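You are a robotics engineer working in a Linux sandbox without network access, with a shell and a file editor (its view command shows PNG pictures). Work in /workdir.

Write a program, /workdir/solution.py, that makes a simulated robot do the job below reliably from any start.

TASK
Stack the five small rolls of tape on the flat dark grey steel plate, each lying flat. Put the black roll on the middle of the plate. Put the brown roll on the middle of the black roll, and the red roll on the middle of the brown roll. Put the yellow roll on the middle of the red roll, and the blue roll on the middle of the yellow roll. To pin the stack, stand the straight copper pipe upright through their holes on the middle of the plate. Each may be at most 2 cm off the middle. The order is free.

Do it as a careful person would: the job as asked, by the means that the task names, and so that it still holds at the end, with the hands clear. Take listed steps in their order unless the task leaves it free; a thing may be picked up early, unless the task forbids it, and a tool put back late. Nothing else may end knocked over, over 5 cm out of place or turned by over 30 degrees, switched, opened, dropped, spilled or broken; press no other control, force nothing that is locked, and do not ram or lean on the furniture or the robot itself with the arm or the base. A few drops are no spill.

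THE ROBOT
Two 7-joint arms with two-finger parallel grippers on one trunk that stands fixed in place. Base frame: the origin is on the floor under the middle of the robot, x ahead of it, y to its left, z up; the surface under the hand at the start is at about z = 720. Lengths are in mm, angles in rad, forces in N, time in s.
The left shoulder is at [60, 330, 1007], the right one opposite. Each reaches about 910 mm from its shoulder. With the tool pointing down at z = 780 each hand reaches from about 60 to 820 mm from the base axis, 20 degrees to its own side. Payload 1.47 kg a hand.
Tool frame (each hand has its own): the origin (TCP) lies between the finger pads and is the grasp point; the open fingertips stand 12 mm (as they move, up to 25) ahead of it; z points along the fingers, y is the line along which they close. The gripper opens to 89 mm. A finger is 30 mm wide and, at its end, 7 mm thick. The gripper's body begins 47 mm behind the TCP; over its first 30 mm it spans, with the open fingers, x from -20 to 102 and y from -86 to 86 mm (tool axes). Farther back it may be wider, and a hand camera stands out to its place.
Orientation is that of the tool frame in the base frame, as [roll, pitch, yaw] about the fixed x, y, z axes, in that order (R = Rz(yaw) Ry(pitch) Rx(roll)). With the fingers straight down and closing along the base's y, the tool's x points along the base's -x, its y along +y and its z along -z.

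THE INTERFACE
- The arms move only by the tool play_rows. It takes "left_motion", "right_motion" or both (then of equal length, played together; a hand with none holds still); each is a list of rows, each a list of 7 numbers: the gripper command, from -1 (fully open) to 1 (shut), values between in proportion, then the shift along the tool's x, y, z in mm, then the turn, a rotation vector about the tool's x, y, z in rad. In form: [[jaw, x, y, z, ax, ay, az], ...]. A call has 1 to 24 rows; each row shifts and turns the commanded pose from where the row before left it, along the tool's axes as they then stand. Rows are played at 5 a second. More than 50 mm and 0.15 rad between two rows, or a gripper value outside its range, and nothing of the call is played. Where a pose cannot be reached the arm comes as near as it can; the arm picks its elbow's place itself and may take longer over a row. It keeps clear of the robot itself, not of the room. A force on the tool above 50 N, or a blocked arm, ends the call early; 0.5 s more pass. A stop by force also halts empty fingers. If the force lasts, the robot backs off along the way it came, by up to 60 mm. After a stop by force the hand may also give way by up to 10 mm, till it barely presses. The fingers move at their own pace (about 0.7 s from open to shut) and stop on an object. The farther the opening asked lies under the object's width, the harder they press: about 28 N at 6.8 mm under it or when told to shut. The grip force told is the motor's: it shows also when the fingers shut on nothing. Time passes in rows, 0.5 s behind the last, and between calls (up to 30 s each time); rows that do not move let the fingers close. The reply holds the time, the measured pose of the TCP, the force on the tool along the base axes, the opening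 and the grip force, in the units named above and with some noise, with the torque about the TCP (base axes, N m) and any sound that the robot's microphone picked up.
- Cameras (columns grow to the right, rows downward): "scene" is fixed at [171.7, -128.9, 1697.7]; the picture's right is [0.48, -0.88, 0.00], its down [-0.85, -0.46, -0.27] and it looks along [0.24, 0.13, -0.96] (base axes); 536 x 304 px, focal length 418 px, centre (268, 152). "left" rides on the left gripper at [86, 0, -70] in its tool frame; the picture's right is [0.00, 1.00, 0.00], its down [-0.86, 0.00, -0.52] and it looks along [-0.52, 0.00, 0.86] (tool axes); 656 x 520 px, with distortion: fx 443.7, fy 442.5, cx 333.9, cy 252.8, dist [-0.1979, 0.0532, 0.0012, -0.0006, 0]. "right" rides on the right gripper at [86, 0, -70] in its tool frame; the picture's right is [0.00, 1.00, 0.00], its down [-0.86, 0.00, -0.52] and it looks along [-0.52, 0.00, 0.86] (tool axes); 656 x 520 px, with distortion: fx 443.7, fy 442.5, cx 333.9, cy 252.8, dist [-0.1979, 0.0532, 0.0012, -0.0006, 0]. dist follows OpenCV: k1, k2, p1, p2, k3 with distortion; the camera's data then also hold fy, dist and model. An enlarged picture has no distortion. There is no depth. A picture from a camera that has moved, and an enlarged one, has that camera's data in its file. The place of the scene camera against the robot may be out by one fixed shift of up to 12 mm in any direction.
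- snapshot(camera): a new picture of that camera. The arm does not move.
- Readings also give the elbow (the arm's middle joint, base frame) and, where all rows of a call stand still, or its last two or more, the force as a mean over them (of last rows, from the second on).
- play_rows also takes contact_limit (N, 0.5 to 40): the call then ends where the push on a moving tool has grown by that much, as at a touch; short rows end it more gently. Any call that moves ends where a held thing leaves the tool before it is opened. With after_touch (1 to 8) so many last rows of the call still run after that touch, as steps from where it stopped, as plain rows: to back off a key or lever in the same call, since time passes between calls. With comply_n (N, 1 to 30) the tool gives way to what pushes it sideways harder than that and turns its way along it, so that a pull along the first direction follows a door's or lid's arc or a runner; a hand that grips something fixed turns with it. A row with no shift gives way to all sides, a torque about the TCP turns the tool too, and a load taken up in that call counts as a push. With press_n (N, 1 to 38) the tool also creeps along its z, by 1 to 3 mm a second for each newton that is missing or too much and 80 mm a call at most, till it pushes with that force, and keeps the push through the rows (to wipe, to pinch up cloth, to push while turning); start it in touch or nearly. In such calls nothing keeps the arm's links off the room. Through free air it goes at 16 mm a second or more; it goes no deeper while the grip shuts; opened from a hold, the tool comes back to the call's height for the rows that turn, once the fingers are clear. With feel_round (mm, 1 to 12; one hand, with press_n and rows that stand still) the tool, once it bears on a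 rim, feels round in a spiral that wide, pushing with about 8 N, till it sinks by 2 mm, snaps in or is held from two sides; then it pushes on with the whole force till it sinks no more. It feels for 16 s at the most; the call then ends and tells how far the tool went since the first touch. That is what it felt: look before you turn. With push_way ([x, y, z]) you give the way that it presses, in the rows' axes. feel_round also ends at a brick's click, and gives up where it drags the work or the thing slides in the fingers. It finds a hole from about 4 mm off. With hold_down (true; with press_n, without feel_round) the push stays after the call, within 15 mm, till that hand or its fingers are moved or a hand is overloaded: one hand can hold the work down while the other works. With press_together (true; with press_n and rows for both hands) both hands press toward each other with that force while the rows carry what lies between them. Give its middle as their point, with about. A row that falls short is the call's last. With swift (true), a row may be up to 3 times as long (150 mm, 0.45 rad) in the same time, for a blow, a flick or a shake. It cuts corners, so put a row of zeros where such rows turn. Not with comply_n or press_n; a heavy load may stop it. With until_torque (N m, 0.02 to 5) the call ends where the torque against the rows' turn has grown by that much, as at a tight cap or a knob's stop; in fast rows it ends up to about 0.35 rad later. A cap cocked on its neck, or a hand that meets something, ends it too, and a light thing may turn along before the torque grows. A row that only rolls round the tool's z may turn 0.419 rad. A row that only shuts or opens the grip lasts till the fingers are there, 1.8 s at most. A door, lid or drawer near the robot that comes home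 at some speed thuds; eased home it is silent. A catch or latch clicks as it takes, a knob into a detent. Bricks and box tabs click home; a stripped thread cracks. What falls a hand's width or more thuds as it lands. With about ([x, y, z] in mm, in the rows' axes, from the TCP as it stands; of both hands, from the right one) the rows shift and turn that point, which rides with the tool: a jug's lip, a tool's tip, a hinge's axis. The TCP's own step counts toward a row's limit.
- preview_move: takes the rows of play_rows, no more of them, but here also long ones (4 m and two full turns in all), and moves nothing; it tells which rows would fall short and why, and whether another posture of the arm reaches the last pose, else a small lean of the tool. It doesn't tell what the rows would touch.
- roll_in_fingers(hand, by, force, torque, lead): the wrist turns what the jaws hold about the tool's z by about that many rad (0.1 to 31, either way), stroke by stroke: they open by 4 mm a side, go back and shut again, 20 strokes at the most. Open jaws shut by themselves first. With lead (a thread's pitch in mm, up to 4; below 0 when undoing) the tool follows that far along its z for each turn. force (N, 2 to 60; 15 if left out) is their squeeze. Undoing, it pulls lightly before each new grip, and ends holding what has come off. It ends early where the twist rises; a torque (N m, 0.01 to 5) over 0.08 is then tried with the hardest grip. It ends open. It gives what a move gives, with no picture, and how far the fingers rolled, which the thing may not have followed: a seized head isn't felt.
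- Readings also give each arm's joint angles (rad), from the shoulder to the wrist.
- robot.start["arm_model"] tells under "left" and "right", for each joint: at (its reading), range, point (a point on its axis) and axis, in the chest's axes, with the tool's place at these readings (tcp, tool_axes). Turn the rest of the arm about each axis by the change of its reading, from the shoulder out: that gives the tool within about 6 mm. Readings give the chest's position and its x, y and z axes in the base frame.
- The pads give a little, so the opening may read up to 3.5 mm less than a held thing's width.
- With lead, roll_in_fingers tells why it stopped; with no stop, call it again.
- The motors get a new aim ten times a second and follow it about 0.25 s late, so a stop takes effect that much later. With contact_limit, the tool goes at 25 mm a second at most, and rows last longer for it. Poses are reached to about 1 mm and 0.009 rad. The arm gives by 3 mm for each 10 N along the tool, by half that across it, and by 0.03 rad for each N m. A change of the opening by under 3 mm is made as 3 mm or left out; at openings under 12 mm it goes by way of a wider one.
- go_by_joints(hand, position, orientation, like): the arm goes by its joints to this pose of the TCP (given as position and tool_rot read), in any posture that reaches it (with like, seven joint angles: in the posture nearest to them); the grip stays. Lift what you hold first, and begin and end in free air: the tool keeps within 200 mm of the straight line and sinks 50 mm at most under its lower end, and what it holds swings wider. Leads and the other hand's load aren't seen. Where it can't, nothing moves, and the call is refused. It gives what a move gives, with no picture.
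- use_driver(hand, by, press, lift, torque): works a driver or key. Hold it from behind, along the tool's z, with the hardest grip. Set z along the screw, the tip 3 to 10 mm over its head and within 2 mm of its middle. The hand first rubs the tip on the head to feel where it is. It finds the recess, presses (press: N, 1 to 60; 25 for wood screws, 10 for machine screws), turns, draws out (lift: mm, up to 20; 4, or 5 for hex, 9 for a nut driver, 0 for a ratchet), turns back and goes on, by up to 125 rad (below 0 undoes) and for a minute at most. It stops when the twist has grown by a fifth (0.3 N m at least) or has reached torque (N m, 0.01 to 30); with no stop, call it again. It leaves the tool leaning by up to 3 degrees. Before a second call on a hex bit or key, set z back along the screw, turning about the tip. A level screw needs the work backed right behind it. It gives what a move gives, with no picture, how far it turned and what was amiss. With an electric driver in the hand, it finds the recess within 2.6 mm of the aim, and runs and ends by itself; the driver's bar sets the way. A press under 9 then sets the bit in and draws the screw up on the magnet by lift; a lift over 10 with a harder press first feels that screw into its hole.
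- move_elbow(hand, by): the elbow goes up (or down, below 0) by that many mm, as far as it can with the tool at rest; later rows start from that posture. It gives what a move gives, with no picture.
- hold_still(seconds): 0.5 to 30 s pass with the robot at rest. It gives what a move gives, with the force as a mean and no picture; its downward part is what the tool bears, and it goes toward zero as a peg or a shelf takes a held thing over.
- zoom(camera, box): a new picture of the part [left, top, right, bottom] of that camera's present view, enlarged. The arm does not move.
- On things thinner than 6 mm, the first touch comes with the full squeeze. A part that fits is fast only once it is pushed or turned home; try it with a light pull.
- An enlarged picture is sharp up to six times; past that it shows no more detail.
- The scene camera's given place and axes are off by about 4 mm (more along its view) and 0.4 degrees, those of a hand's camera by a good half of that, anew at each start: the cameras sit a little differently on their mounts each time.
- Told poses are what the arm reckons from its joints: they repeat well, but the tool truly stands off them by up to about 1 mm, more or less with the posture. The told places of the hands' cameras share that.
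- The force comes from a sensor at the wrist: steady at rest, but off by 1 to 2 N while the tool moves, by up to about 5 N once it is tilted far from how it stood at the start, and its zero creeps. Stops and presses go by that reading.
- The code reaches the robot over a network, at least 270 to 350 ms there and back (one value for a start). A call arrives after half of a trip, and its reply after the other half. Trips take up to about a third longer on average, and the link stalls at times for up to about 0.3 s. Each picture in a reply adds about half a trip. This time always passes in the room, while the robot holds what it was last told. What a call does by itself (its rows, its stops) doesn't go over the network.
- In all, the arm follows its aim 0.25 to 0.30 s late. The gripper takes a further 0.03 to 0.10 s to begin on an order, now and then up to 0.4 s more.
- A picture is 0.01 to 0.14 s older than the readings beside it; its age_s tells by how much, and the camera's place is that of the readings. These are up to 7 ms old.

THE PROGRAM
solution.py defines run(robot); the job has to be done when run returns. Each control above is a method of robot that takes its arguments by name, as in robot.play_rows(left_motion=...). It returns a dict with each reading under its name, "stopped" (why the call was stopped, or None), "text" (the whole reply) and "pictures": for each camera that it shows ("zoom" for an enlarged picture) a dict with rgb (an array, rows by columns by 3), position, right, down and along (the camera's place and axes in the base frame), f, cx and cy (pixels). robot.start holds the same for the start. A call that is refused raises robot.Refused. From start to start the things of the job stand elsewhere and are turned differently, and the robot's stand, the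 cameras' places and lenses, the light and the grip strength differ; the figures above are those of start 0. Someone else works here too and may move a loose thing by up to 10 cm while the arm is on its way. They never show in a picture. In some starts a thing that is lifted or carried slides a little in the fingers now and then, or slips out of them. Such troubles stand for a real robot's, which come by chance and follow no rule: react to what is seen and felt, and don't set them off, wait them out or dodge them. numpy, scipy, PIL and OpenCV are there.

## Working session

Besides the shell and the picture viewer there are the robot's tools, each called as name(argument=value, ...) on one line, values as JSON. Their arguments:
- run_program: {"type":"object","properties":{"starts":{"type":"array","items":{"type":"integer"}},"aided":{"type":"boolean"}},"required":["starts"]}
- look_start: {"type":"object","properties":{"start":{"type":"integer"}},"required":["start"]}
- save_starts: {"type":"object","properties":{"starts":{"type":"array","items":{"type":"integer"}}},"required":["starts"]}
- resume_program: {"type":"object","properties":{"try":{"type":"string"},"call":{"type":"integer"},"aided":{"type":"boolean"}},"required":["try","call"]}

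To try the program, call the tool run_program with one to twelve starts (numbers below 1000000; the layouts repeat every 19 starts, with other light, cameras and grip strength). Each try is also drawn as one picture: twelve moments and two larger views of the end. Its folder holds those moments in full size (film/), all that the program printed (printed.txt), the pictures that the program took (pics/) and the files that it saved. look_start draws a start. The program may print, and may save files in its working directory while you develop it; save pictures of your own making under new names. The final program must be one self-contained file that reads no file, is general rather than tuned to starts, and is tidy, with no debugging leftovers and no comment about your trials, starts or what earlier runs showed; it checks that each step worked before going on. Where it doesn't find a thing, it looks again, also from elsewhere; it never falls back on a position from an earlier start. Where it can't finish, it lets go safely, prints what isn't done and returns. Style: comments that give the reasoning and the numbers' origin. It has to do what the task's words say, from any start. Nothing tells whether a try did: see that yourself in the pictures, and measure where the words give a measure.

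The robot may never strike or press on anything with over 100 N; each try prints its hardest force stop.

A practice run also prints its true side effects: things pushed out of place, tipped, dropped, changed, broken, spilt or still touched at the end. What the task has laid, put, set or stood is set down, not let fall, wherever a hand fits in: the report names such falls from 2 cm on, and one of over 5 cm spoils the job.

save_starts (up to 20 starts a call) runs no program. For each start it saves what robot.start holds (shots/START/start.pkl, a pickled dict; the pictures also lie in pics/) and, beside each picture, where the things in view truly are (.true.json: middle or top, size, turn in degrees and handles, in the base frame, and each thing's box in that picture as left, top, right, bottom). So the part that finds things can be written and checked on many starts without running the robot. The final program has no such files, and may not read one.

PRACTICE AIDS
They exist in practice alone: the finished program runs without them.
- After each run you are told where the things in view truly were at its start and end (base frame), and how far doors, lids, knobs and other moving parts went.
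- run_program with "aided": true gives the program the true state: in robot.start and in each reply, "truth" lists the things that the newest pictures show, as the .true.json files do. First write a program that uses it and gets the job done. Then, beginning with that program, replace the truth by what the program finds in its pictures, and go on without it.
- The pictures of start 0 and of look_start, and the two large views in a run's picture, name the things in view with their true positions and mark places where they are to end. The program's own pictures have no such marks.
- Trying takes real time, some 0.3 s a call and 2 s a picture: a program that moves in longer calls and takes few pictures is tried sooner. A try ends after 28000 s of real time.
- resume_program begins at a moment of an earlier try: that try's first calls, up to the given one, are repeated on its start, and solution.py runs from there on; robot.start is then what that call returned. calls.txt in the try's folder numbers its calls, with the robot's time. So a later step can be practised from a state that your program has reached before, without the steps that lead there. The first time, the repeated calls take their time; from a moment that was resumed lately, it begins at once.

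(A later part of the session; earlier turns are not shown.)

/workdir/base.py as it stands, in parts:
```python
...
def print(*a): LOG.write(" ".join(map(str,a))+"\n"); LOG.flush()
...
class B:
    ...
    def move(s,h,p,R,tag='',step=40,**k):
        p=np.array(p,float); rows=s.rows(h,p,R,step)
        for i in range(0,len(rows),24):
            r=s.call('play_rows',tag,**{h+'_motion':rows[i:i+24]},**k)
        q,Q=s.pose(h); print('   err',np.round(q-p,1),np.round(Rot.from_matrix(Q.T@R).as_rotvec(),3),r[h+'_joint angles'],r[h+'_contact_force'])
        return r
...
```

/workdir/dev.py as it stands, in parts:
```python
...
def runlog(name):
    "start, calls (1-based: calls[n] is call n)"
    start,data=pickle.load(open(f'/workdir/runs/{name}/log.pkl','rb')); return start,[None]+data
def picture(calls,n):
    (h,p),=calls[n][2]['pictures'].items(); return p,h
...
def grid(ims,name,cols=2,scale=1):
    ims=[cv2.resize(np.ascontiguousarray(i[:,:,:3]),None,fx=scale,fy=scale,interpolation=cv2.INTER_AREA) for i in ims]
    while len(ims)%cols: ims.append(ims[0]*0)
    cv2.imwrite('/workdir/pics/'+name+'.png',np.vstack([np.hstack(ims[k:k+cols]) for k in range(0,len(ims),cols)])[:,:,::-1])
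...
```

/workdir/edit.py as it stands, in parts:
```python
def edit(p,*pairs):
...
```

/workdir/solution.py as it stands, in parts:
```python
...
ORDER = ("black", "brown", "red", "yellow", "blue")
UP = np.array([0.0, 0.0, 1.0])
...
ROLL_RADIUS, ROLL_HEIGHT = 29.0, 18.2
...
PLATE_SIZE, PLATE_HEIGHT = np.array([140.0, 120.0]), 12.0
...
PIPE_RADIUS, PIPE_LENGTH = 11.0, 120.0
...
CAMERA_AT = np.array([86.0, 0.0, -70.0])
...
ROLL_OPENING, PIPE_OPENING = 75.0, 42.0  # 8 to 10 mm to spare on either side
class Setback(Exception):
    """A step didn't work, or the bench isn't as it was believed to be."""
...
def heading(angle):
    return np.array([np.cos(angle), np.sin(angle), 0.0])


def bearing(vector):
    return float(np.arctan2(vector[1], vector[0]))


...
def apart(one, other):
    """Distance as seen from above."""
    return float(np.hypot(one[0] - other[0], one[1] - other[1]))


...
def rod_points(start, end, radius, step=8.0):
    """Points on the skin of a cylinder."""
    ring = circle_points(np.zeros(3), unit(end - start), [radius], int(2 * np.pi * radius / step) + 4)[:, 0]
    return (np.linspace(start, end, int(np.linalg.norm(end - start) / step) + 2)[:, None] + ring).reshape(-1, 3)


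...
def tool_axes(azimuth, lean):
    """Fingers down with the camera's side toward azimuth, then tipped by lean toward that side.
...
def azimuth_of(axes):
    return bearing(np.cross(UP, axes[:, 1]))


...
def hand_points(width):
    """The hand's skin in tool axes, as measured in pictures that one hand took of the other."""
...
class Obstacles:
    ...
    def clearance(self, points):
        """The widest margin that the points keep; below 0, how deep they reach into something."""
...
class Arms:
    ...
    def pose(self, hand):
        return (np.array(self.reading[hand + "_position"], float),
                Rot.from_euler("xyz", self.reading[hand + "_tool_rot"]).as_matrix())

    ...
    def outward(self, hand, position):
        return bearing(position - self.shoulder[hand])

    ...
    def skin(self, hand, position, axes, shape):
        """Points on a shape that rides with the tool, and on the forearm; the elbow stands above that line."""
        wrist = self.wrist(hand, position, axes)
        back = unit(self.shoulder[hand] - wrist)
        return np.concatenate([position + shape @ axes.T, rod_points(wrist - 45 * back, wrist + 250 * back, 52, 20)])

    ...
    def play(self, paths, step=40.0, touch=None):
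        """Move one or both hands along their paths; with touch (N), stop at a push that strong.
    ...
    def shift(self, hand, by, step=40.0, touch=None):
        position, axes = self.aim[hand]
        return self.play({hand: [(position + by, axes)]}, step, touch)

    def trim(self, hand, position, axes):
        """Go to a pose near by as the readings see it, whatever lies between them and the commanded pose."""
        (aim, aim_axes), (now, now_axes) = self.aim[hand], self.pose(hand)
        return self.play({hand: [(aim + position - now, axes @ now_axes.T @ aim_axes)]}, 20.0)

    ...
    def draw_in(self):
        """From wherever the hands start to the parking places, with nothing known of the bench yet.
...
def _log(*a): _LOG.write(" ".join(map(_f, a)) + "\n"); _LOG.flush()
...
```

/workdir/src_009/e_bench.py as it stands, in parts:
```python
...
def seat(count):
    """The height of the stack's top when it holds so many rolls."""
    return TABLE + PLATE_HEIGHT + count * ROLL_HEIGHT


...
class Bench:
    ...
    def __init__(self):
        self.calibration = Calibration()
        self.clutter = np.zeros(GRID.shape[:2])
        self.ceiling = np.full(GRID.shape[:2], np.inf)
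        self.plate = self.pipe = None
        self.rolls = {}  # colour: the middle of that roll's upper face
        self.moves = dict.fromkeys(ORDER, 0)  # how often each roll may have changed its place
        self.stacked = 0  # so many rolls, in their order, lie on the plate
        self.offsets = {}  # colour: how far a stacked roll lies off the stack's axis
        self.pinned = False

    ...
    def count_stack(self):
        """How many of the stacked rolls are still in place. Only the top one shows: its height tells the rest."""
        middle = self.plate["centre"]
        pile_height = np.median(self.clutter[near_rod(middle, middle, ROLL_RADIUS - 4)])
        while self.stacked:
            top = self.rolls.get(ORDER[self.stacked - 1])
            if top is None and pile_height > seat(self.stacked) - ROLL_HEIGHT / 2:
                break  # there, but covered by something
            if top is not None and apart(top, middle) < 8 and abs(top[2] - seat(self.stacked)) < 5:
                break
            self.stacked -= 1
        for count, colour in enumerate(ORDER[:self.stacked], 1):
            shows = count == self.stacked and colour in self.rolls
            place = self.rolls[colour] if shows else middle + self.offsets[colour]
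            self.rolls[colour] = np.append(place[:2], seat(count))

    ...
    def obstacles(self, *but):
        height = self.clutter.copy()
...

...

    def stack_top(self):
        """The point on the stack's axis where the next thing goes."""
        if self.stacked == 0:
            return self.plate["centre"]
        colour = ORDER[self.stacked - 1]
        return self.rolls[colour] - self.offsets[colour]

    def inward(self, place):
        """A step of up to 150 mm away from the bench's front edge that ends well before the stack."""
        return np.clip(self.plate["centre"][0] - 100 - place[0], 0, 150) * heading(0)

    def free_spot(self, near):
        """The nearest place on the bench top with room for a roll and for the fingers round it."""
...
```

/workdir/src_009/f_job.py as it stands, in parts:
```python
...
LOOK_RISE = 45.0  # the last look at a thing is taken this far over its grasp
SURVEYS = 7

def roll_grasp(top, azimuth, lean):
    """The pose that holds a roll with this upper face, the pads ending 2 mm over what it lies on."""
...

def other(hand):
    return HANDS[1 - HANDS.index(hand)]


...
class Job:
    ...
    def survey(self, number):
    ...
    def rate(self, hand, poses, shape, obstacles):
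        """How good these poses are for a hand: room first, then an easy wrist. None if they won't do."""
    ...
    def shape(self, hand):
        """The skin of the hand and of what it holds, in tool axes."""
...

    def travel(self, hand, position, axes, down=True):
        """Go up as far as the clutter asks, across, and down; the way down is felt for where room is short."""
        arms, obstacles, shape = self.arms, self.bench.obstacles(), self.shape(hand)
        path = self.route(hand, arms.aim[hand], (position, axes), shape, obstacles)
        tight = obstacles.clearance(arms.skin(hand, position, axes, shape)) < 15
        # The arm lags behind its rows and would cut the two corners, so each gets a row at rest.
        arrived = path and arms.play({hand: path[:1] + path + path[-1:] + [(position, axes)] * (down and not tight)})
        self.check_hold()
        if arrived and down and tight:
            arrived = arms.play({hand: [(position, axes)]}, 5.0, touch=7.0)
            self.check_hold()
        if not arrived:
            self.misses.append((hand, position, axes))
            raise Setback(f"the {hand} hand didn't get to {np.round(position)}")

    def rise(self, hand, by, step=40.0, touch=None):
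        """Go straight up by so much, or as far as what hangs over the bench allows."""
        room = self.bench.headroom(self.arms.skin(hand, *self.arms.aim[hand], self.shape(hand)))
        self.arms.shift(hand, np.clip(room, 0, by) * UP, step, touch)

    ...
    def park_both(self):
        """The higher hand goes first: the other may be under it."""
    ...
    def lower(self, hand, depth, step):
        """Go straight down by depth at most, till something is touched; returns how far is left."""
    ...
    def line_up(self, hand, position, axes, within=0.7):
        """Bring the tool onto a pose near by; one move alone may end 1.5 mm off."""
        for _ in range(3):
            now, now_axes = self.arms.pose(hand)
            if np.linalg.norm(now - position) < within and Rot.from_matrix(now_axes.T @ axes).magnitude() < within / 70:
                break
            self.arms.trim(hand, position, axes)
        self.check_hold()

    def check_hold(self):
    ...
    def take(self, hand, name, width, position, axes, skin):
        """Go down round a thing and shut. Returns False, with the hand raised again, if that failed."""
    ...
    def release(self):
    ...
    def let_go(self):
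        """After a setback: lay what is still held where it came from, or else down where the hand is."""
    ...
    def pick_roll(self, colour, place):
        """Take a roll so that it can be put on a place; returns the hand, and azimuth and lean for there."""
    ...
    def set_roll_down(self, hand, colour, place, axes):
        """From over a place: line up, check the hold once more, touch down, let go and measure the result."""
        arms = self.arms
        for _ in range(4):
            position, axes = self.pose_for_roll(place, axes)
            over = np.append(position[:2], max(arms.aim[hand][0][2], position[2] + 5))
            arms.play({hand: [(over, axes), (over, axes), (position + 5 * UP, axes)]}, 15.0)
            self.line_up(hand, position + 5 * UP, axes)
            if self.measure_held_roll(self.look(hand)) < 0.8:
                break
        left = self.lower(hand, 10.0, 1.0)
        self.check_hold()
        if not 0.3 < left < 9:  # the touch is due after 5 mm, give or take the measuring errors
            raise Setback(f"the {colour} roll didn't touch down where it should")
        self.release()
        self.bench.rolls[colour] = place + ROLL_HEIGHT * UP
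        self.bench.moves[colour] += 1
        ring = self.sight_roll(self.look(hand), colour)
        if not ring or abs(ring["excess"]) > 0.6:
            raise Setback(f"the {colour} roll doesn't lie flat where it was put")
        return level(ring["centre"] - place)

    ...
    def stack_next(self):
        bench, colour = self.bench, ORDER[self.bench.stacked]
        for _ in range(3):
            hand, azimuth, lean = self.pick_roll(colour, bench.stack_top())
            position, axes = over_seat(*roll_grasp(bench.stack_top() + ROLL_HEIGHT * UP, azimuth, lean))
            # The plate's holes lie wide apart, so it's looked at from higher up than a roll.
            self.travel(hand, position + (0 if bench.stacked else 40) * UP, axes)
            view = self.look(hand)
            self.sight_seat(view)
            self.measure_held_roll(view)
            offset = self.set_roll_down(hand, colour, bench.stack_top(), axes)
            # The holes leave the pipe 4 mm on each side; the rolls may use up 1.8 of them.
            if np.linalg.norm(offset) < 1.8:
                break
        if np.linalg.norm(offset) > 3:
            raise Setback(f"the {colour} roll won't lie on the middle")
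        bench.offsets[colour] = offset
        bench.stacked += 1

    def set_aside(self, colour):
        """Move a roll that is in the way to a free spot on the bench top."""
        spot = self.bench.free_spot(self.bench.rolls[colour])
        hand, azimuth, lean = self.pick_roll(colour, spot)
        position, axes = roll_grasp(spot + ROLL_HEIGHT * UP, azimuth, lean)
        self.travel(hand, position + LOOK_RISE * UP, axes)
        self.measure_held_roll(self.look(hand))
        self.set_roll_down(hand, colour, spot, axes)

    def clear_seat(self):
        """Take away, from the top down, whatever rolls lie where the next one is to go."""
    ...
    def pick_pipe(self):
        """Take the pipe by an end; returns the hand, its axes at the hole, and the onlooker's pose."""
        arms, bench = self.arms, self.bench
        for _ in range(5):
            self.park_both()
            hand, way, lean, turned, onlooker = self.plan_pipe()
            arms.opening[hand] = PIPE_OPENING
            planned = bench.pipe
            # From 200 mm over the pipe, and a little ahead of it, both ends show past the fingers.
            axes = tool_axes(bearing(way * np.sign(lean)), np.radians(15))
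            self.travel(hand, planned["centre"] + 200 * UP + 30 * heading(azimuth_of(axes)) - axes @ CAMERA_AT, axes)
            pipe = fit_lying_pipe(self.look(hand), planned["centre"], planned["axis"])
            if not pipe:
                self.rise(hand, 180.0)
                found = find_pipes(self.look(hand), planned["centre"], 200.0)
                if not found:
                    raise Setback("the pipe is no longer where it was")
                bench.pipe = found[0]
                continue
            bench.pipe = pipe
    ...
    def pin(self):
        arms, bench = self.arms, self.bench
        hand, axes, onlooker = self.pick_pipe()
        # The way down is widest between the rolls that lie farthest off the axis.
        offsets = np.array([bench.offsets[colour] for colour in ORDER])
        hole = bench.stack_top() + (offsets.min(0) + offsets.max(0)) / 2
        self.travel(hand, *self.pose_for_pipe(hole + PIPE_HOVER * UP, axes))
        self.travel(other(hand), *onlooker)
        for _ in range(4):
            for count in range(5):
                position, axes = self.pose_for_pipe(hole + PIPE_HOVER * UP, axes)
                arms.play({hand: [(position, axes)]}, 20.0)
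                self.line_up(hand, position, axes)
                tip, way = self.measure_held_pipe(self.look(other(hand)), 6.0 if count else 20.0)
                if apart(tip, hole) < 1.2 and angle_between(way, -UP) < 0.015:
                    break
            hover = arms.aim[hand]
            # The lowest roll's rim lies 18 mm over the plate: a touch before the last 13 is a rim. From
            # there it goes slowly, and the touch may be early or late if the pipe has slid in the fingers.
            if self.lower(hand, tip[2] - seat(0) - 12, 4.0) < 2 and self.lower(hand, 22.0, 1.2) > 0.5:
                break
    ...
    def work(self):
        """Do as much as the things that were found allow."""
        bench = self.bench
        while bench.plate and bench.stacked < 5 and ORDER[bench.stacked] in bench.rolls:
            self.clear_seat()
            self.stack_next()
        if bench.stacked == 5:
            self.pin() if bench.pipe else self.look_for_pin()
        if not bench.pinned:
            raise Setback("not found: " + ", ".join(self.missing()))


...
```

```bash
cd /workdir && python3 - <<'EOF'
from edit import edit
edit('src/e_bench.py',
("how far a stacked roll lies off the stack's axis","how far a stacked roll lies off the plate's middle"),
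('''            top = self.rolls.get(ORDER[self.stacked - 1])
''','''            colour = ORDER[self.stacked - 1]
            top = self.rolls.get(colour)
'''),
("apart(top, middle) < 8 and abs(top[2] - seat(self.stacked)) < 5:","apart(top, middle + self.offsets[colour]) < 4 and abs(top[2] - seat(self.stacked)) < 5:"),
(('    def stack_top(self):','    def inward'),'''    def bore(self):
        """Where, from the plate's middle, the way down through the stacked rolls is widest."""
        offsets = np.array([self.offsets[colour] for colour in ORDER[:self.stacked]] or [np.zeros(3)])
        return (offsets.min(0) + offsets.max(0)) / 2

    def stack_top(self):
        """The point where the next thing goes: in line with that way, wherever the top roll was last seen."""
        if self.stacked == 0:
            return self.plate["centre"]
        colour = ORDER[self.stacked - 1]
        return self.rolls[colour] - self.offsets[colour] + self.bore()

'''))
edit('src/f_job.py',
('SURVEYS = 7','SURVEYS = 12'),
('''def other(hand):''','''def pipe_look(pipe, azimuth):
    """From 200 mm over the pipe, and a little ahead of it, both ends show past the fingers."""
    axes = tool_axes(azimuth, np.radians(15))
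    return pipe["centre"] + 200 * UP + 30 * heading(azimuth) - axes @ CAMERA_AT, axes


def other(hand):'''),
# a guarded move that notices a lost hold at once
('''    def travel(self, hand, position, axes, down=True):''','''    def move(self, hand, path, step=40.0, touch=None):
        """Follow a path that should be free. A miss is noted, so that the next plan avoids that pose."""
        arrived = self.arms.play({hand: path}, step, touch)
        self.check_hold()
        if not arrived:
            self.misses.append((hand, *path[-1]))
            raise Setback(f"the {hand} hand didn't get to {np.round(path[-1][0])}")

    def travel(self, hand, position, axes, down=True):'''),
(('''        tight = obstacles.clearance(arms.skin(hand, position, axes, shape)) < 15''','    def rise'),'''        if path is None:
            self.misses.append((hand, position, axes))
            raise Setback(f"the {hand} hand has no way to {np.round(position)}")
        tight = obstacles.clearance(arms.skin(hand, position, axes, shape)) < 15
        # The arm lags behind its rows and would cut the two corners, so each gets a row at rest.
        self.move(hand, path[:1] + path + path[-1:] + [(position, axes)] * (down and not tight))
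        if down and tight:
            self.move(hand, [(position, axes)], 5.0, touch=7.0)

'''),
('''            self.arms.trim(hand, position, axes)
        self.check_hold()
''','''            self.arms.trim(hand, position, axes)
            self.check_hold()
'''),
('''            arms.play({hand: [(over, axes), (over, axes), (position + 5 * UP, axes)]}, 15.0)
''','''            self.move(hand, [(over, axes), (over, axes), (position + 5 * UP, axes)], 15.0)
'''),
(('''            # The holes leave the pipe 4 mm on each side''','    def set_aside'),'''            # The holes leave the pipe 4 mm on each side, of which a roll may use up 2.5. The lowest
            # roll only has to be near the plate's middle: the others then follow it.
            if np.linalg.norm(offset) < (2.5 if bench.stacked else 6.0):
                bench.offsets[colour] = offset + bench.bore()
                bench.stacked += 1
                return
        raise Setback(f"the {colour} roll won't lie on the middle")

'''),
(('''        # The way down is widest between the rolls''','''        self.travel(hand, *self.pose_for_pipe'''),'''        hole = bench.stack_top()
'''),
('''                arms.play({hand: [(position, axes)]}, 20.0)
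''','''                self.move(hand, [(position, axes)], 20.0)
'''),
('''            self.check_hold()
            arms.play({hand: [hover]}, 10.0)
''','''            self.check_hold()
            self.move(hand, [hover], 10.0)
'''),
('''        while bench.plate and bench.stacked < 5 and ORDER[bench.stacked] in bench.rolls:
            self.clear_seat()
            self.stack_next()
''','''        while bench.plate and bench.stacked < 5:
            self.clear_seat()
            if ORDER[bench.stacked] not in bench.rolls:
                break
            self.stack_next()
'''),
('''            # From 200 mm over the pipe, and a little ahead of it, both ends show past the fingers.
            axes = tool_axes(bearing(way * np.sign(lean)), np.radians(15))
            self.travel(hand, planned["centre"] + 200 * UP + 30 * heading(azimuth_of(axes)) - axes @ CAMERA_AT, axes)
''','''            self.travel(hand, *pipe_look(planned, bearing(way * np.sign(lean))))
'''))
EOF
cat > mess1.py <<'EOF'

# ---- test fixture: make awkward states on purpose, then survey
def _drop_roll(job, colour, top):
    hand, az, lean = job.pick_roll(colour, top - ROLL_HEIGHT * UP)
    position, axes = roll_grasp(top + 3 * UP, az, lean)
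    job.travel(hand, position + 30 * UP, axes); job.arms.shift(hand, -30 * UP, 10.0); job.release()
    job.bench.rolls[colour] = top + 10 * UP; job.bench.moves[colour] += 1
def _mess(job):
    b, arms = job.bench, job.arms
    rng = np.random.default_rng(int(b.plate["centre"][0]))
    sides = [(heading(b.plate["turn"] + k * np.pi / 2), PLATE_SIZE[k % 2] / 2) for k in range(4)]
    sides.sort(key=lambda s: s[0][0])
    def attempt(f):
        try: f()
        except Setback as e: _log(" !! mess", e); job.let_go()
    out, half = sides[0]
    attempt(lambda: _drop_roll(job, "black", b.plate["centre"] + out * (half + rng.uniform(3, 22)) + np.cross(UP, out) * rng.uniform(-35, 35) + ROLL_HEIGHT * UP))
    def on_roll():
        ob = b.obstacles("brown", "yellow"); y = b.rolls["yellow"]
        way = max((heading(a) for a in np.arange(12) * np.pi / 6), key=lambda w: ob.clearance(rod_points(y + w * 45 - 15 * UP, y + w * 45 + UP, 45)) + rng.uniform())
        _drop_roll(job, "brown", y + way * rng.uniform(33, 50) + ROLL_HEIGHT * UP)
    attempt(on_roll)
    def on_edge():
        job.park_both(); top = b.rolls["blue"]; hand = "right"; az = arms.outward(hand, top)
        arms.opening[hand] = ROLL_OPENING
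        position, axes = roll_grasp(top, az, np.radians(40))
        job.travel(hand, position + LOOK_RISE * UP, axes)
        if job.take(hand, "blue roll", 58.0, position, axes, rod_points(top, top - ROLL_HEIGHT * UP, ROLL_RADIUS)):
            mid = axes.T @ (top - 9.1 * UP - position); del b.rolls["blue"]
            spot = b.free_spot(top + 90 * heading(0)); new = tool_axes(az + rng.uniform(-2.2, 2.2), np.radians(-50))
            best = max((tool_axes(az + a, np.radians(-50)) for a in rng.permutation(np.arange(-2.4, 2.5, 0.4))),
                       key=lambda ax: (job.rate(hand, [(spot + 31 * UP - ax @ mid, ax)], hand_points(75), b.obstacles()) or -99) + rng.uniform(0, 8))
            job.travel(hand, spot + 60 * UP - best @ mid, best); job.lower(hand, 34.0, 2.0); job.release()
            b.rolls["blue"] = spot + 60 * UP
    attempt(on_edge)
    def pipe_on_plate():
        hand, turned, _ = job.pick_pipe(); mid, way = job.held["pipe"]; axes0 = job.held["home"][1]
        ob = b.obstacles("plate"); best = None
        for a in rng.permutation(np.arange(-1.6, 1.7, 0.2)):
            axes = Rot.from_rotvec(a * UP).as_matrix() @ axes0
            for d in rng.permutation([20.0, 50, 80, 95]):
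                centre = b.plate["centre"] + (PIPE_RADIUS + 3) * UP - axes @ way * d + np.cross(UP, axes @ way) * rng.uniform(-30, 30)
                r = job.rate(hand, [(centre - axes @ mid, axes)], job.shape(hand), ob)
                if r is not None and (best is None or r > best[0] + 4): best = r, centre - axes @ mid, axes
        job.travel(hand, best[1] + 30 * UP, best[2]); job.lower(hand, 34.0, 2.0); job.release()
    attempt(pipe_on_plate)
def _run(robot):
    job = Job(robot); job.arms.draw_in(); job.survey(0); _mess(job); job.park_both(); _log("MESS DONE call", robot.n)
    for n in (1, 2): job.survey(n)
    job.park_both()
EOF
./build.sh dev && cat mess1.py >> solution.py && python3 -c "compile(open('solution.py').read(),'s','exec')"
```

```text
1812 lines
```

run_program(starts=[1,2,5,6,7,11], aided=true)

```text
start 1: the program ran to its end; ended at 425 s after 193 calls; force stops 0; side effects: tape blue tipped; picture: runs/010_start1/film.png
truly, at the start (base frame, mm): insulating tape middle [404.0, -304.0, 729.0], turned 12.0 degrees; steel wall plate middle [658.0, -6.0, 726.0], turned -83.0 degrees; insulating tape middle [606.0, 146.0, 729.0], turned 170.0 degrees; insulating tape middle [588.0, -194.0, 729.0], turned -161.0 degrees; insulating tape middle [530.0, 92.0, 729.0], turned -92.0 degrees; insulating tape middle [446.0, -175.0, 729.0], turned 106.0 degrees; copper joint middle [393.0, 70.0, 731.0], turned -90.0 degrees; large waste socket middle [570.0, 270.0, 768.0], turned -152.0 degrees; gas cartridge middle [830.0, 180.0, 822.0], turned -120.0 degrees; medium brass nipple middle [480.0, 270.0, 740.0], turned 10.0 degrees; paper tape middle [650.0, 430.0, 831.0], turned -152.0 degrees; large brass nipple middle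 [420.0, 245.0, 745.0], turned -30.0 degrees; small carton middle [650.0, 427.0, 808.0], turned -140.0 degrees; medium brass nipple middle [460.0, 320.0, 740.0], turned -10.0 degrees; small carton middle [650.0, 430.0, 782.0], turned -144.0 degrees; large brass nipple middle [400.0, 290.0, 745.0], turned -50.0 degrees
truly, at the end (base frame, mm): insulating tape middle [590.0, -36.0, 738.0], turned 6.0 degrees; steel wall plate middle [658.0, -6.0, 726.0], turned -83.0 degrees; insulating tape middle [546.0, 127.0, 741.0], turned 176.0 degrees; insulating tape middle [588.0, -194.0, 729.0], turned -161.0 degrees; insulating tape middle [530.0, 92.0, 729.0], turned -92.0 degrees; insulating tape middle [666.0, -147.0, 748.0], turned -111.0 degrees; copper joint middle [647.0, 11.0, 743.0], turned -125.0 degrees; additive bottle middle [539.0, -381.0, 805.0], turned -132.0 degrees; additive bottle middle [449.0, -471.0, 805.0], turned -132.0 degrees; large brass nipple middle [390.0, 335.0, 745.0], turned -70.0 degrees; large brass nipple middle [400.0, 290.0, 745.0], turned -50.0 degrees; medium brass nipple middle [460.0, 320.0, 740.0], turned -10.0 degrees; large waste socket middle [570.0, 270.0, 768.0], turned -152.0 degrees; paper tape middle [650.0, 430.0, 831.0], turned -152.0 degrees; medium brass nipple middle [400.0, 375.0, 740.0], turned -90.0 degrees; large brass nipple middle [420.0, 245.0, 745.0], turned -30.0 degrees

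start 2: the program ran to its end; ended at 411 s after 194 calls; force stops 0; side effects: none; picture: runs/010_start2/film.png
truly, at the start (base frame, mm): insulating tape middle [403.0, -299.0, 729.0], turned -93.0 degrees; steel wall plate middle [664.0, -40.0, 726.0], turned 175.0 degrees; insulating tape middle [659.0, 147.0, 729.0], turned -153.0 degrees; insulating tape middle [596.0, -174.0, 729.0], turned 162.0 degrees; insulating tape middle [435.0, 160.0, 729.0], turned -21.0 degrees; insulating tape middle [506.0, -144.0, 729.0], turned 122.0 degrees; copper joint middle [393.0, 70.0, 731.0], turned -90.0 degrees; additive bottle middle [539.0, -381.0, 805.0], turned -132.0 degrees; flux tin middle [710.0, -280.0, 835.0], turned -130.0 degrees; small carton middle [710.0, -283.0, 760.0], turned -110.0 degrees; additive bottle middle [449.0, -471.0, 805.0], turned -132.0 degrees; spray can middle [710.0, -505.0, 840.0], turned -135.0 degrees; solder tin middle [850.0, -280.0, 785.0], turned -152.0 degrees; copper tee middle [812.0, -412.0, 732.0], turned -134.0 degrees; large brass nipple middle [420.0, 245.0, 745.0], turned -30.0 degrees; duct tape middle [480.0, -20.0, 743.0], turned -125.0 degrees
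truly, at the end (base frame, mm): insulating tape middle [572.0, -48.0, 736.0], turned -89.0 degrees; steel wall plate middle [664.0, -40.0, 726.0], turned 175.0 degrees; insulating tape middle [475.0, 158.0, 740.0], turned -134.0 degrees; insulating tape middle [596.0, -174.0, 729.0], turned 162.0 degrees; insulating tape middle [435.0, 160.0, 729.0], turned -21.0 degrees; insulating tape middle [507.0, -143.0, 729.0], turned 123.0 degrees; copper joint middle [630.0, -32.0, 743.0], turned -159.0 degrees; additive bottle middle [539.0, -381.0, 805.0], turned -132.0 degrees; additive bottle middle [449.0, -471.0, 805.0], turned -132.0 degrees; large brass nipple middle [390.0, 335.0, 745.0], turned -70.0 degrees; large brass nipple middle [400.0, 290.0, 745.0], turned -50.0 degrees; medium brass nipple middle [460.0, 320.0, 740.0], turned -10.0 degrees; large waste socket middle [570.0, 270.0, 768.0], turned -152.0 degrees; medium brass nipple middle [400.0, 375.0, 740.0], turned -90.0 degrees; large brass nipple middle [420.0, 245.0, 745.0], turned -30.0 degrees; medium brass nipple middle [480.0, 270.0, 740.0], turned 10.0 degrees

start 5: the program ran to its end; ended at 444 s after 195 calls; force stops 0; side effects: tape blue tipped; picture: runs/010_start5/film.png
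truly, at the start (base frame, mm): insulating tape middle [428.0, -317.0, 729.0], turned 80.0 degrees; steel wall plate middle [645.0, 5.0, 726.0], turned 150.0 degrees; insulating tape middle [657.0, 192.0, 729.0], turned 26.0 degrees; insulating tape middle [518.0, -218.0, 729.0], turned -101.0 degrees; insulating tape middle [541.0, 151.0, 729.0], turned 74.0 degrees; insulating tape middle [433.0, -173.0, 729.0], turned 71.0 degrees; copper joint middle [393.0, 70.0, 731.0], turned -90.0 degrees; flux tin middle [710.0, -280.0, 835.0], turned -130.0 degrees; additive bottle middle [539.0, -381.0, 805.0], turned -132.0 degrees; large waste socket middle [570.0, 270.0, 768.0], turned -152.0 degrees; small carton middle [710.0, -283.0, 760.0], turned -110.0 degrees; medium brass nipple middle [480.0, 270.0, 740.0], turned 10.0 degrees; large brass nipple middle [420.0, 245.0, 745.0], turned -30.0 degrees; medium brass nipple middle [460.0, 320.0, 740.0], turned -10.0 degrees; large brass nipple middle [400.0, 290.0, 745.0], turned -50.0 degrees; paper tape middle [650.0, 430.0, 831.0], turned -152.0 degrees
truly, at the end (base frame, mm): insulating tape middle [577.0, 61.0, 736.0], turned 99.0 degrees; steel wall plate middle [645.0, 5.0, 726.0], turned 150.0 degrees; insulating tape middle [509.0, 170.0, 741.0], turned 5.0 degrees; insulating tape middle [518.0, -218.0, 729.0], turned -101.0 degrees; insulating tape middle [541.0, 151.0, 729.0], turned 74.0 degrees; insulating tape middle [545.0, -133.0, 748.0], turned -18.0 degrees; copper joint middle [634.0, -13.0, 743.0], turned -10.0 degrees; additive bottle middle [539.0, -381.0, 805.0], turned -132.0 degrees; additive bottle middle [449.0, -471.0, 805.0], turned -132.0 degrees; large brass nipple middle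 [390.0, 335.0, 745.0], turned -70.0 degrees; large brass nipple middle [400.0, 290.0, 745.0], turned -50.0 degrees; medium brass nipple middle [460.0, 320.0, 740.0], turned -10.0 degrees; large waste socket middle [570.0, 270.0, 768.0], turned -152.0 degrees; medium brass nipple middle [400.0, 375.0, 740.0], turned -90.0 degrees; large brass nipple middle [420.0, 245.0, 745.0], turned -30.0 degrees; medium brass nipple middle [480.0, 270.0, 740.0], turned 10.0 degrees

start 6: the program ran to its end; ended at 421 s after 194 calls; force stops 0; side effects: tape blue tipped; picture: runs/010_start6/film.png
truly, at the start (base frame, mm): insulating tape middle [498.0, -168.0, 729.0], turned 174.0 degrees; steel wall plate middle [630.0, -45.0, 726.0], turned -90.0 degrees; insulating tape middle [672.0, 172.0, 729.0], turned -118.0 degrees; insulating tape middle [592.0, -249.0, 729.0], turned -136.0 degrees; insulating tape middle [563.0, 107.0, 729.0], turned -83.0 degrees; insulating tape middle [412.0, -163.0, 729.0], turned -120.0 degrees; copper joint middle [393.0, 70.0, 731.0], turned -90.0 degrees; large waste socket middle [570.0, 270.0, 768.0], turned -152.0 degrees; paper tape middle [650.0, 430.0, 831.0], turned -152.0 degrees; medium brass nipple middle [480.0, 270.0, 740.0], turned 10.0 degrees; small carton middle [650.0, 427.0, 808.0], turned -140.0 degrees; medium brass nipple middle [460.0, 320.0, 740.0], turned -10.0 degrees; additive bottle middle [539.0, -381.0, 805.0], turned -132.0 degrees; large brass nipple middle [420.0, 245.0, 745.0], turned -30.0 degrees; small carton middle [650.0, 430.0, 782.0], turned -144.0 degrees; flux tin middle [710.0, -280.0, 835.0], turned -130.0 degrees
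truly, at the end (base frame, mm): insulating tape middle [554.0, -9.0, 737.0], turned 167.0 degrees; steel wall plate middle [630.0, -45.0, 726.0], turned -90.0 degrees; insulating tape middle [582.0, 140.0, 741.0], turned -53.0 degrees; insulating tape middle [592.0, -249.0, 729.0], turned -136.0 degrees; insulating tape middle [563.0, 107.0, 729.0], turned -83.0 degrees; insulating tape middle [529.0, -159.0, 748.0], turned 152.0 degrees; copper joint middle [635.0, 5.0, 743.0], turned 178.0 degrees; additive bottle middle [539.0, -381.0, 805.0], turned -132.0 degrees; additive bottle middle [449.0, -471.0, 805.0], turned -132.0 degrees; large brass nipple middle [390.0, 335.0, 745.0], turned -70.0 degrees; large brass nipple middle [400.0, 290.0, 745.0], turned -50.0 degrees; medium brass nipple middle [460.0, 320.0, 740.0], turned -10.0 degrees; large waste socket middle [570.0, 270.0, 768.0], turned -152.0 degrees; medium brass nipple middle [400.0, 375.0, 740.0], turned -90.0 degrees; large brass nipple middle [420.0, 245.0, 745.0], turned -30.0 degrees; medium brass nipple middle [480.0, 270.0, 740.0], turned 10.0 degrees

start 7: the program ran to its end; ended at 440 s after 193 calls; force stops 0; side effects: tape blue tipped; picture: runs/010_start7/film.png
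truly, at the start (base frame, mm): insulating tape middle [340.0, -280.0, 729.0], turned 39.0 degrees; steel wall plate middle [610.0, -30.0, 726.0], turned 72.0 degrees; insulating tape middle [649.0, 107.0, 729.0], turned 15.0 degrees; insulating tape middle [551.0, -246.0, 729.0], turned -170.0 degrees; insulating tape middle [486.0, 180.0, 729.0], turned 150.0 degrees; insulating tape middle [363.0, -166.0, 729.0], turned 34.0 degrees; copper joint middle [343.0, 70.0, 731.0], turned -90.0 degrees; additive bottle middle [489.0, -381.0, 805.0], turned -132.0 degrees; flux tin middle [660.0, -280.0, 835.0], turned -130.0 degrees; large waste socket middle [520.0, 270.0, 768.0], turned -152.0 degrees; small carton middle [660.0, -283.0, 760.0], turned -110.0 degrees; medium brass nipple middle [430.0, 270.0, 740.0], turned 10.0 degrees; large brass nipple middle [370.0, 245.0, 745.0], turned -30.0 degrees; additive bottle middle [399.0, -471.0, 805.0], turned -132.0 degrees; medium brass nipple middle [410.0, 320.0, 740.0], turned -10.0 degrees; large brass nipple middle [350.0, 290.0, 745.0], turned -50.0 degrees
truly, at the end (base frame, mm): insulating tape middle [543.0, -3.0, 737.0], turned 70.0 degrees; steel wall plate middle [610.0, -30.0, 726.0], turned 72.0 degrees; insulating tape middle [509.0, 139.0, 739.0], turned 104.0 degrees; insulating tape middle [551.0, -246.0, 729.0], turned -170.0 degrees; insulating tape middle [486.0, 180.0, 729.0], turned 150.0 degrees; insulating tape middle [510.0, -162.0, 749.0], turned -104.0 degrees; copper joint middle [614.0, -51.0, 743.0], turned -21.0 degrees; additive bottle middle [489.0, -381.0, 805.0], turned -132.0 degrees; paper tape middle [600.0, 430.0, 831.0], turned -152.0 degrees; additive bottle middle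 [399.0, -471.0, 805.0], turned -132.0 degrees; large waste socket middle [520.0, 270.0, 768.0], turned -152.0 degrees; small carton middle [600.0, 427.0, 808.0], turned -140.0 degrees; flux tin middle [660.0, -280.0, 835.0], turned -130.0 degrees; medium brass nipple middle [410.0, 320.0, 740.0], turned -10.0 degrees; medium brass nipple middle [430.0, 270.0, 740.0], turned 10.0 degrees; large brass nipple middle [350.0, 290.0, 745.0], turned -50.0 degrees

start 11: the program ran to its end; ended at 418 s after 194 calls; force stops 0; side effects: none; picture: runs/010_start11/film.png
truly, at the start (base frame, mm): insulating tape middle [391.0, -277.0, 729.0], turned 60.0 degrees; steel wall plate middle [668.0, -9.0, 726.0], turned 78.0 degrees; insulating tape middle [712.0, 175.0, 729.0], turned -170.0 degrees; insulating tape middle [510.0, -233.0, 729.0], turned 15.0 degrees; insulating tape middle [485.0, 138.0, 729.0], turned 21.0 degrees; insulating tape middle [525.0, -136.0, 729.0], turned 174.0 degrees; copper joint middle [393.0, 70.0, 731.0], turned -90.0 degrees; large brass nipple middle [420.0, 245.0, 745.0], turned -30.0 degrees; large waste socket middle [570.0, 270.0, 768.0], turned -152.0 degrees; medium brass nipple middle [480.0, 270.0, 740.0], turned 10.0 degrees; large brass nipple middle [400.0, 290.0, 745.0], turned -50.0 degrees; medium brass nipple middle [460.0, 320.0, 740.0], turned -10.0 degrees; duct tape middle [480.0, -20.0, 743.0], turned -125.0 degrees; large brass nipple middle [390.0, 335.0, 745.0], turned -70.0 degrees; medium brass nipple middle [400.0, 375.0, 740.0], turned -90.0 degrees; additive bottle middle [539.0, -381.0, 805.0], turned -132.0 degrees
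truly, at the end (base frame, mm): insulating tape middle [593.0, -3.0, 737.0], turned 84.0 degrees; steel wall plate middle [668.0, -9.0, 726.0], turned 78.0 degrees; insulating tape middle [507.0, 177.0, 740.0], turned -161.0 degrees; insulating tape middle [510.0, -233.0, 729.0], turned 15.0 degrees; insulating tape middle [485.0, 138.0, 729.0], turned 21.0 degrees; insulating tape middle [693.0, -170.0, 729.0], turned -4.0 degrees; copper joint middle [639.0, 32.0, 743.0], turned -147.0 degrees; additive bottle middle [539.0, -381.0, 805.0], turned -132.0 degrees; additive bottle middle [449.0, -471.0, 805.0], turned -132.0 degrees; large brass nipple middle [390.0, 335.0, 745.0], turned -70.0 degrees; large brass nipple middle [400.0, 290.0, 745.0], turned -50.0 degrees; medium brass nipple middle [460.0, 320.0, 740.0], turned -10.0 degrees; large waste socket middle [570.0, 270.0, 768.0], turned -152.0 degrees; medium brass nipple middle [400.0, 375.0, 740.0], turned -90.0 degrees; large brass nipple middle [420.0, 245.0, 745.0], turned -30.0 degrees; paper tape middle [650.0, 430.0, 831.0], turned -152.0 degrees
```

```bash
cd /workdir; grep -h -E "MESS|mess|survey \(|NOTE|Trace" runs/010_start*/dbg.txt | sed 's/front.*//' | cut -c1-400; cat > /tmp/a.py <<'EOF'
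exec(open('dev.py').read())
st,C=runlog('010_start5')
snaps=[n for n in range(1,len(C)) if C[n][0]=='snapshot']
print(snaps[-48:])
T={}
for n in snaps[-24:]:
    for t in C[n][2].get('truth',[]):
        if 'insul' in t['name'] or 'joint' in t['name']: T[(t['name'],tuple(t['centre']))]=t
for t in T.values(): print(t)
grid([picture(C,n)[0]['rgb'] for n in (snaps[-24:][k] for k in (0,6,13,18))],'g')
EOF
python3 /tmp/a.py
```

```text
   88 survey (0) -> None {black:[402.9, -303.6, 738.2], brown:[605.2, 146.4, 738.2], red:[586.8, -193.9, 738.2], yellow:[529.0, 92.5, 738.2], blue:[444.8, -174.4, 738.2]} {centre:[656.9, -5.7, 732.0], turn:1.71, score:3.91} {centre:[394.0, 69.6, 731.0], axis:[1.0, 0.0, 0.0]} 0 
MESS DONE call 113
  298 survey (1) -> None {black:[586.5, -35.7, 745.6], red:[587.0, -193.9, 738.2], yellow:[528.9, 92.3, 738.2]} {centre:[656.9, -5.7, 732.0], turn:1.71, score:3.91} {centre:[647.2, 13.9, 731.0], axis:[-0.82, 0.57, 0.0]} 0 
  383 survey (2) -> None {black:[585.5, -35.3, 750.2], brown:[547.3, 132.1, 750.5], red:[586.9, -193.7, 738.2], yellow:[529.0, 92.6, 738.2]} {centre:[656.9, -5.7, 732.0], turn:1.71, score:3.91} {centre:[647.3, 13.9, 731.0], axis:[-0.82, 0.57, 0.0]} 0 
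   85 survey (0) -> None {black:[390.7, -277.8, 738.2], brown:[712.3, 175.1, 738.2], red:[509.8, -233.9, 738.2], yellow:[484.8, 137.9, 738.2], blue:[524.9, -136.7, 738.2]} {centre:[668.0, -9.6, 732.0], turn:1.36, score:3.93} {centre:[394.7, 69.7, 731.0], axis:[1.0, 0.0, 0.0]} 0 
 !! mess the blue roll isn't held as it should be
MESS DONE call 114
  294 survey (1) -> None {black:[591.1, -2.8, 745.5], red:[509.9, -234.3, 738.2], yellow:[484.7, 137.2, 738.2], blue:[693.5, -171.4, 738.2]} {centre:[668.2, -10.2, 732.0], turn:1.33, score:3.72} {centre:[638.4, 30.9, 731.0], axis:[-0.55, 0.84, 0.0]} 0 
  377 survey (2) -> None {black:[592.3, -2.2, 742.5], brown:[509.0, 180.5, 749.2], red:[509.8, -233.9, 738.2], yellow:[484.9, 138.1, 738.2], blue:[693.4, -171.1, 738.2]} {centre:[668.2, -10.2, 732.0], turn:1.33, score:3.72} {centre:[639.4, 33.4, 731.0], axis:[-0.56, 0.83, 0.0]} 0 
   86 survey (0) -> None {black:[402.8, -299.0, 738.2], brown:[659.8, 147.4, 738.2], red:[596.2, -173.7, 738.2], yellow:[435.8, 160.5, 738.2], blue:[506.2, -143.4, 738.2]} {centre:[664.3, -39.6, 732.0], turn:3.07, score:3.91} {centre:[395.2, 70.2, 731.0], axis:[1.0, -0.0, 0.0]} 0 
 !! mess the right hand has no way to [577.  83. 780.]
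MESS DONE call 114
  285 survey (1) -> None {black:[570.6, -47.8, 744.5], red:[595.8, -173.9, 738.2], yellow:[435.3, 160.4, 738.2], blue:[506.8, -142.2, 738.2]} {centre:[664.3, -39.6, 732.0], turn:3.07, score:3.91} {centre:[629.8, -31.2, 731.0], axis:[-0.35, 0.94, 0.0]} 0 
  370 survey (2) -> None {black:[571.2, -47.8, 743.7], brown:[482.8, 159.9, 754.1], red:[596.2, -173.8, 738.2], yellow:[436.1, 160.4, 738.2], blue:[507.1, -142.1, 738.2]} {centre:[664.3, -39.6, 732.0], turn:3.07, score:3.91} {centre:[630.7, -31.9, 731.0], axis:[-0.35, 0.94, 0.0]} 0 
   92 survey (0) -> None {black:[427.4, -316.2, 738.2], brown:[656.7, 192.0, 738.2], red:[517.5, -217.3, 738.2], yellow:[540.7, 151.2, 738.2], blue:[432.7, -172.4, 738.2]} {centre:[644.6, 5.2, 732.0], turn:2.62, score:3.90} {centre:[394.3, 70.0, 731.0], axis:[1.0, -0.0, 0.0]} 0 
MESS DONE call 115
  317 survey (1) -> None {black:[575.1, 63.0, 744.4], red:[517.4, -217.2, 738.2], yellow:[541.0, 151.6, 738.2]} {centre:[644.2, 5.4, 732.0], turn:2.62, score:3.90} {centre:[637.4, -12.8, 731.0], axis:[0.24, 0.97, 0.0]} 0 
  403 survey (2) -> None {black:[575.2, 62.7, 750.2], brown:[504.9, 172.5, 751.4], red:[517.5, -217.4, 738.2], yellow:[541.2, 150.8, 738.2]} {centre:[644.6, 5.4, 732.0], turn:2.62, score:3.86} {centre:[637.8, -12.8, 731.0], axis:[0.24, 0.97, 0.0]} 0 
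   86 survey (0) -> None {black:[498.1, -168.2, 738.2], brown:[672.1, 171.3, 738.2], red:[591.9, -249.1, 738.2], yellow:[563.2, 106.5, 738.2], blue:[412.1, -163.2, 738.2]} {centre:[630.2, -44.9, 732.0], turn:1.57, score:3.94} {centre:[395.1, 68.8, 731.0], axis:[1.0, -0.0, 0.0]} 0 
MESS DONE call 114
  299 survey (1) -> None {black:[551.7, -9.0, 745.2], red:[591.7, -249.0, 738.2], yellow:[563.0, 106.4, 738.2]} {centre:[630.0, -45.5, 732.0], turn:1.57, score:3.92} {centre:[633.7, 3.5, 731.0], axis:[0.03, 1.0, 0.0]} 0 
  380 survey (2) -> None {black:[552.1, -9.1, 743.9], brown:[583.8, 142.8, 749.6], red:[591.8, -249.0, 738.2], yellow:[563.1, 106.3, 738.2]} {centre:[629.7, -45.6, 732.0], turn:1.57, score:3.90} {centre:[638.4, 5.6, 731.0], axis:[-0.03, 1.0, 0.0]} 0 
   90 survey (0) -> None {black:[340.1, -279.9, 738.2], brown:[649.6, 107.6, 738.2], red:[551.4, -245.9, 738.2], yellow:[486.5, 180.7, 738.2], blue:[363.3, -165.8, 738.2]} {centre:[610.5, -29.5, 732.0], turn:1.26, score:3.92} {centre:[344.8, 70.2, 731.0], axis:[1.0, -0.01, 0.0]} 0 
MESS DONE call 113
  317 survey (1) -> None {black:[541.0, -1.4, 745.8], brown:[511.3, 136.5, 747.8], red:[551.3, -246.0, 738.2], yellow:[486.1, 180.9, 738.2]} {centre:[610.3, -29.8, 732.0], turn:1.26, score:3.93} {centre:[614.0, -50.6, 731.0], axis:[0.36, 0.93, 0.0]} 0 
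  399 survey (2) -> None {black:[539.9, -1.5, 750.2], red:[551.3, -245.8, 738.2], yellow:[486.1, 181.2, 738.2]} {centre:[610.0, -29.6, 732.0], turn:1.26, score:3.92} {centre:[615.9, -49.2, 731.0], axis:[0.3, 0.95, 0.0]} 0 
[117, 118, 120, 121, 123, 124, 126, 127, 129, 130, 132, 133, 135, 136, 138, 139, 141, 142, 144, 145, 147, 148, 150, 151, 157, 158, 160, 161, 163, 164, 166, 167, 169, 170, 172, 173, 175, 176, 178, 179, 181, 182, 184, 185, 187, 188, 190, 191]
{'name': 'insulating tape', 'centre': [577.0, 61.0, 736.0], 'size': [58.0, 58.0, 18.0], 'yaw': 99.0, 'tilt': 16, 'foot_top_z': [716.0, 757.0]}
{'name': 'insulating tape', 'centre': [509.0, 170.0, 741.0], 'size': [58.0, 58.0, 18.0], 'yaw': 5.0, 'tilt': 28, 'foot_top_z': [714.0, 768.0]}
{'name': 'insulating tape', 'centre': [518.0, -218.0, 729.0], 'size': [58.0, 58.0, 18.0], 'yaw': -101.0, 'tilt': 0, 'foot_top_z': [720.0, 738.0]}
{'name': 'insulating tape', 'centre': [541.0, 151.0, 729.0], 'size': [58.0, 58.0, 18.0], 'yaw': 74.0, 'tilt': 0, 'foot_top_z': [720.0, 738.0]}
{'name': 'insulating tape', 'centre': [545.0, -133.0, 748.0], 'size': [58.0, 58.0, 18.0], 'yaw': -18.0, 'tilt': 95, 'foot_top_z': [707.0, 789.0]}
{'name': 'copper joint', 'centre': [634.0, -13.0, 743.0], 'size': [22.0, 22.0, 120.0], 'yaw': -10.0, 'tilt': 90, 'foot_top_z': [729.0, 757.0]}
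```

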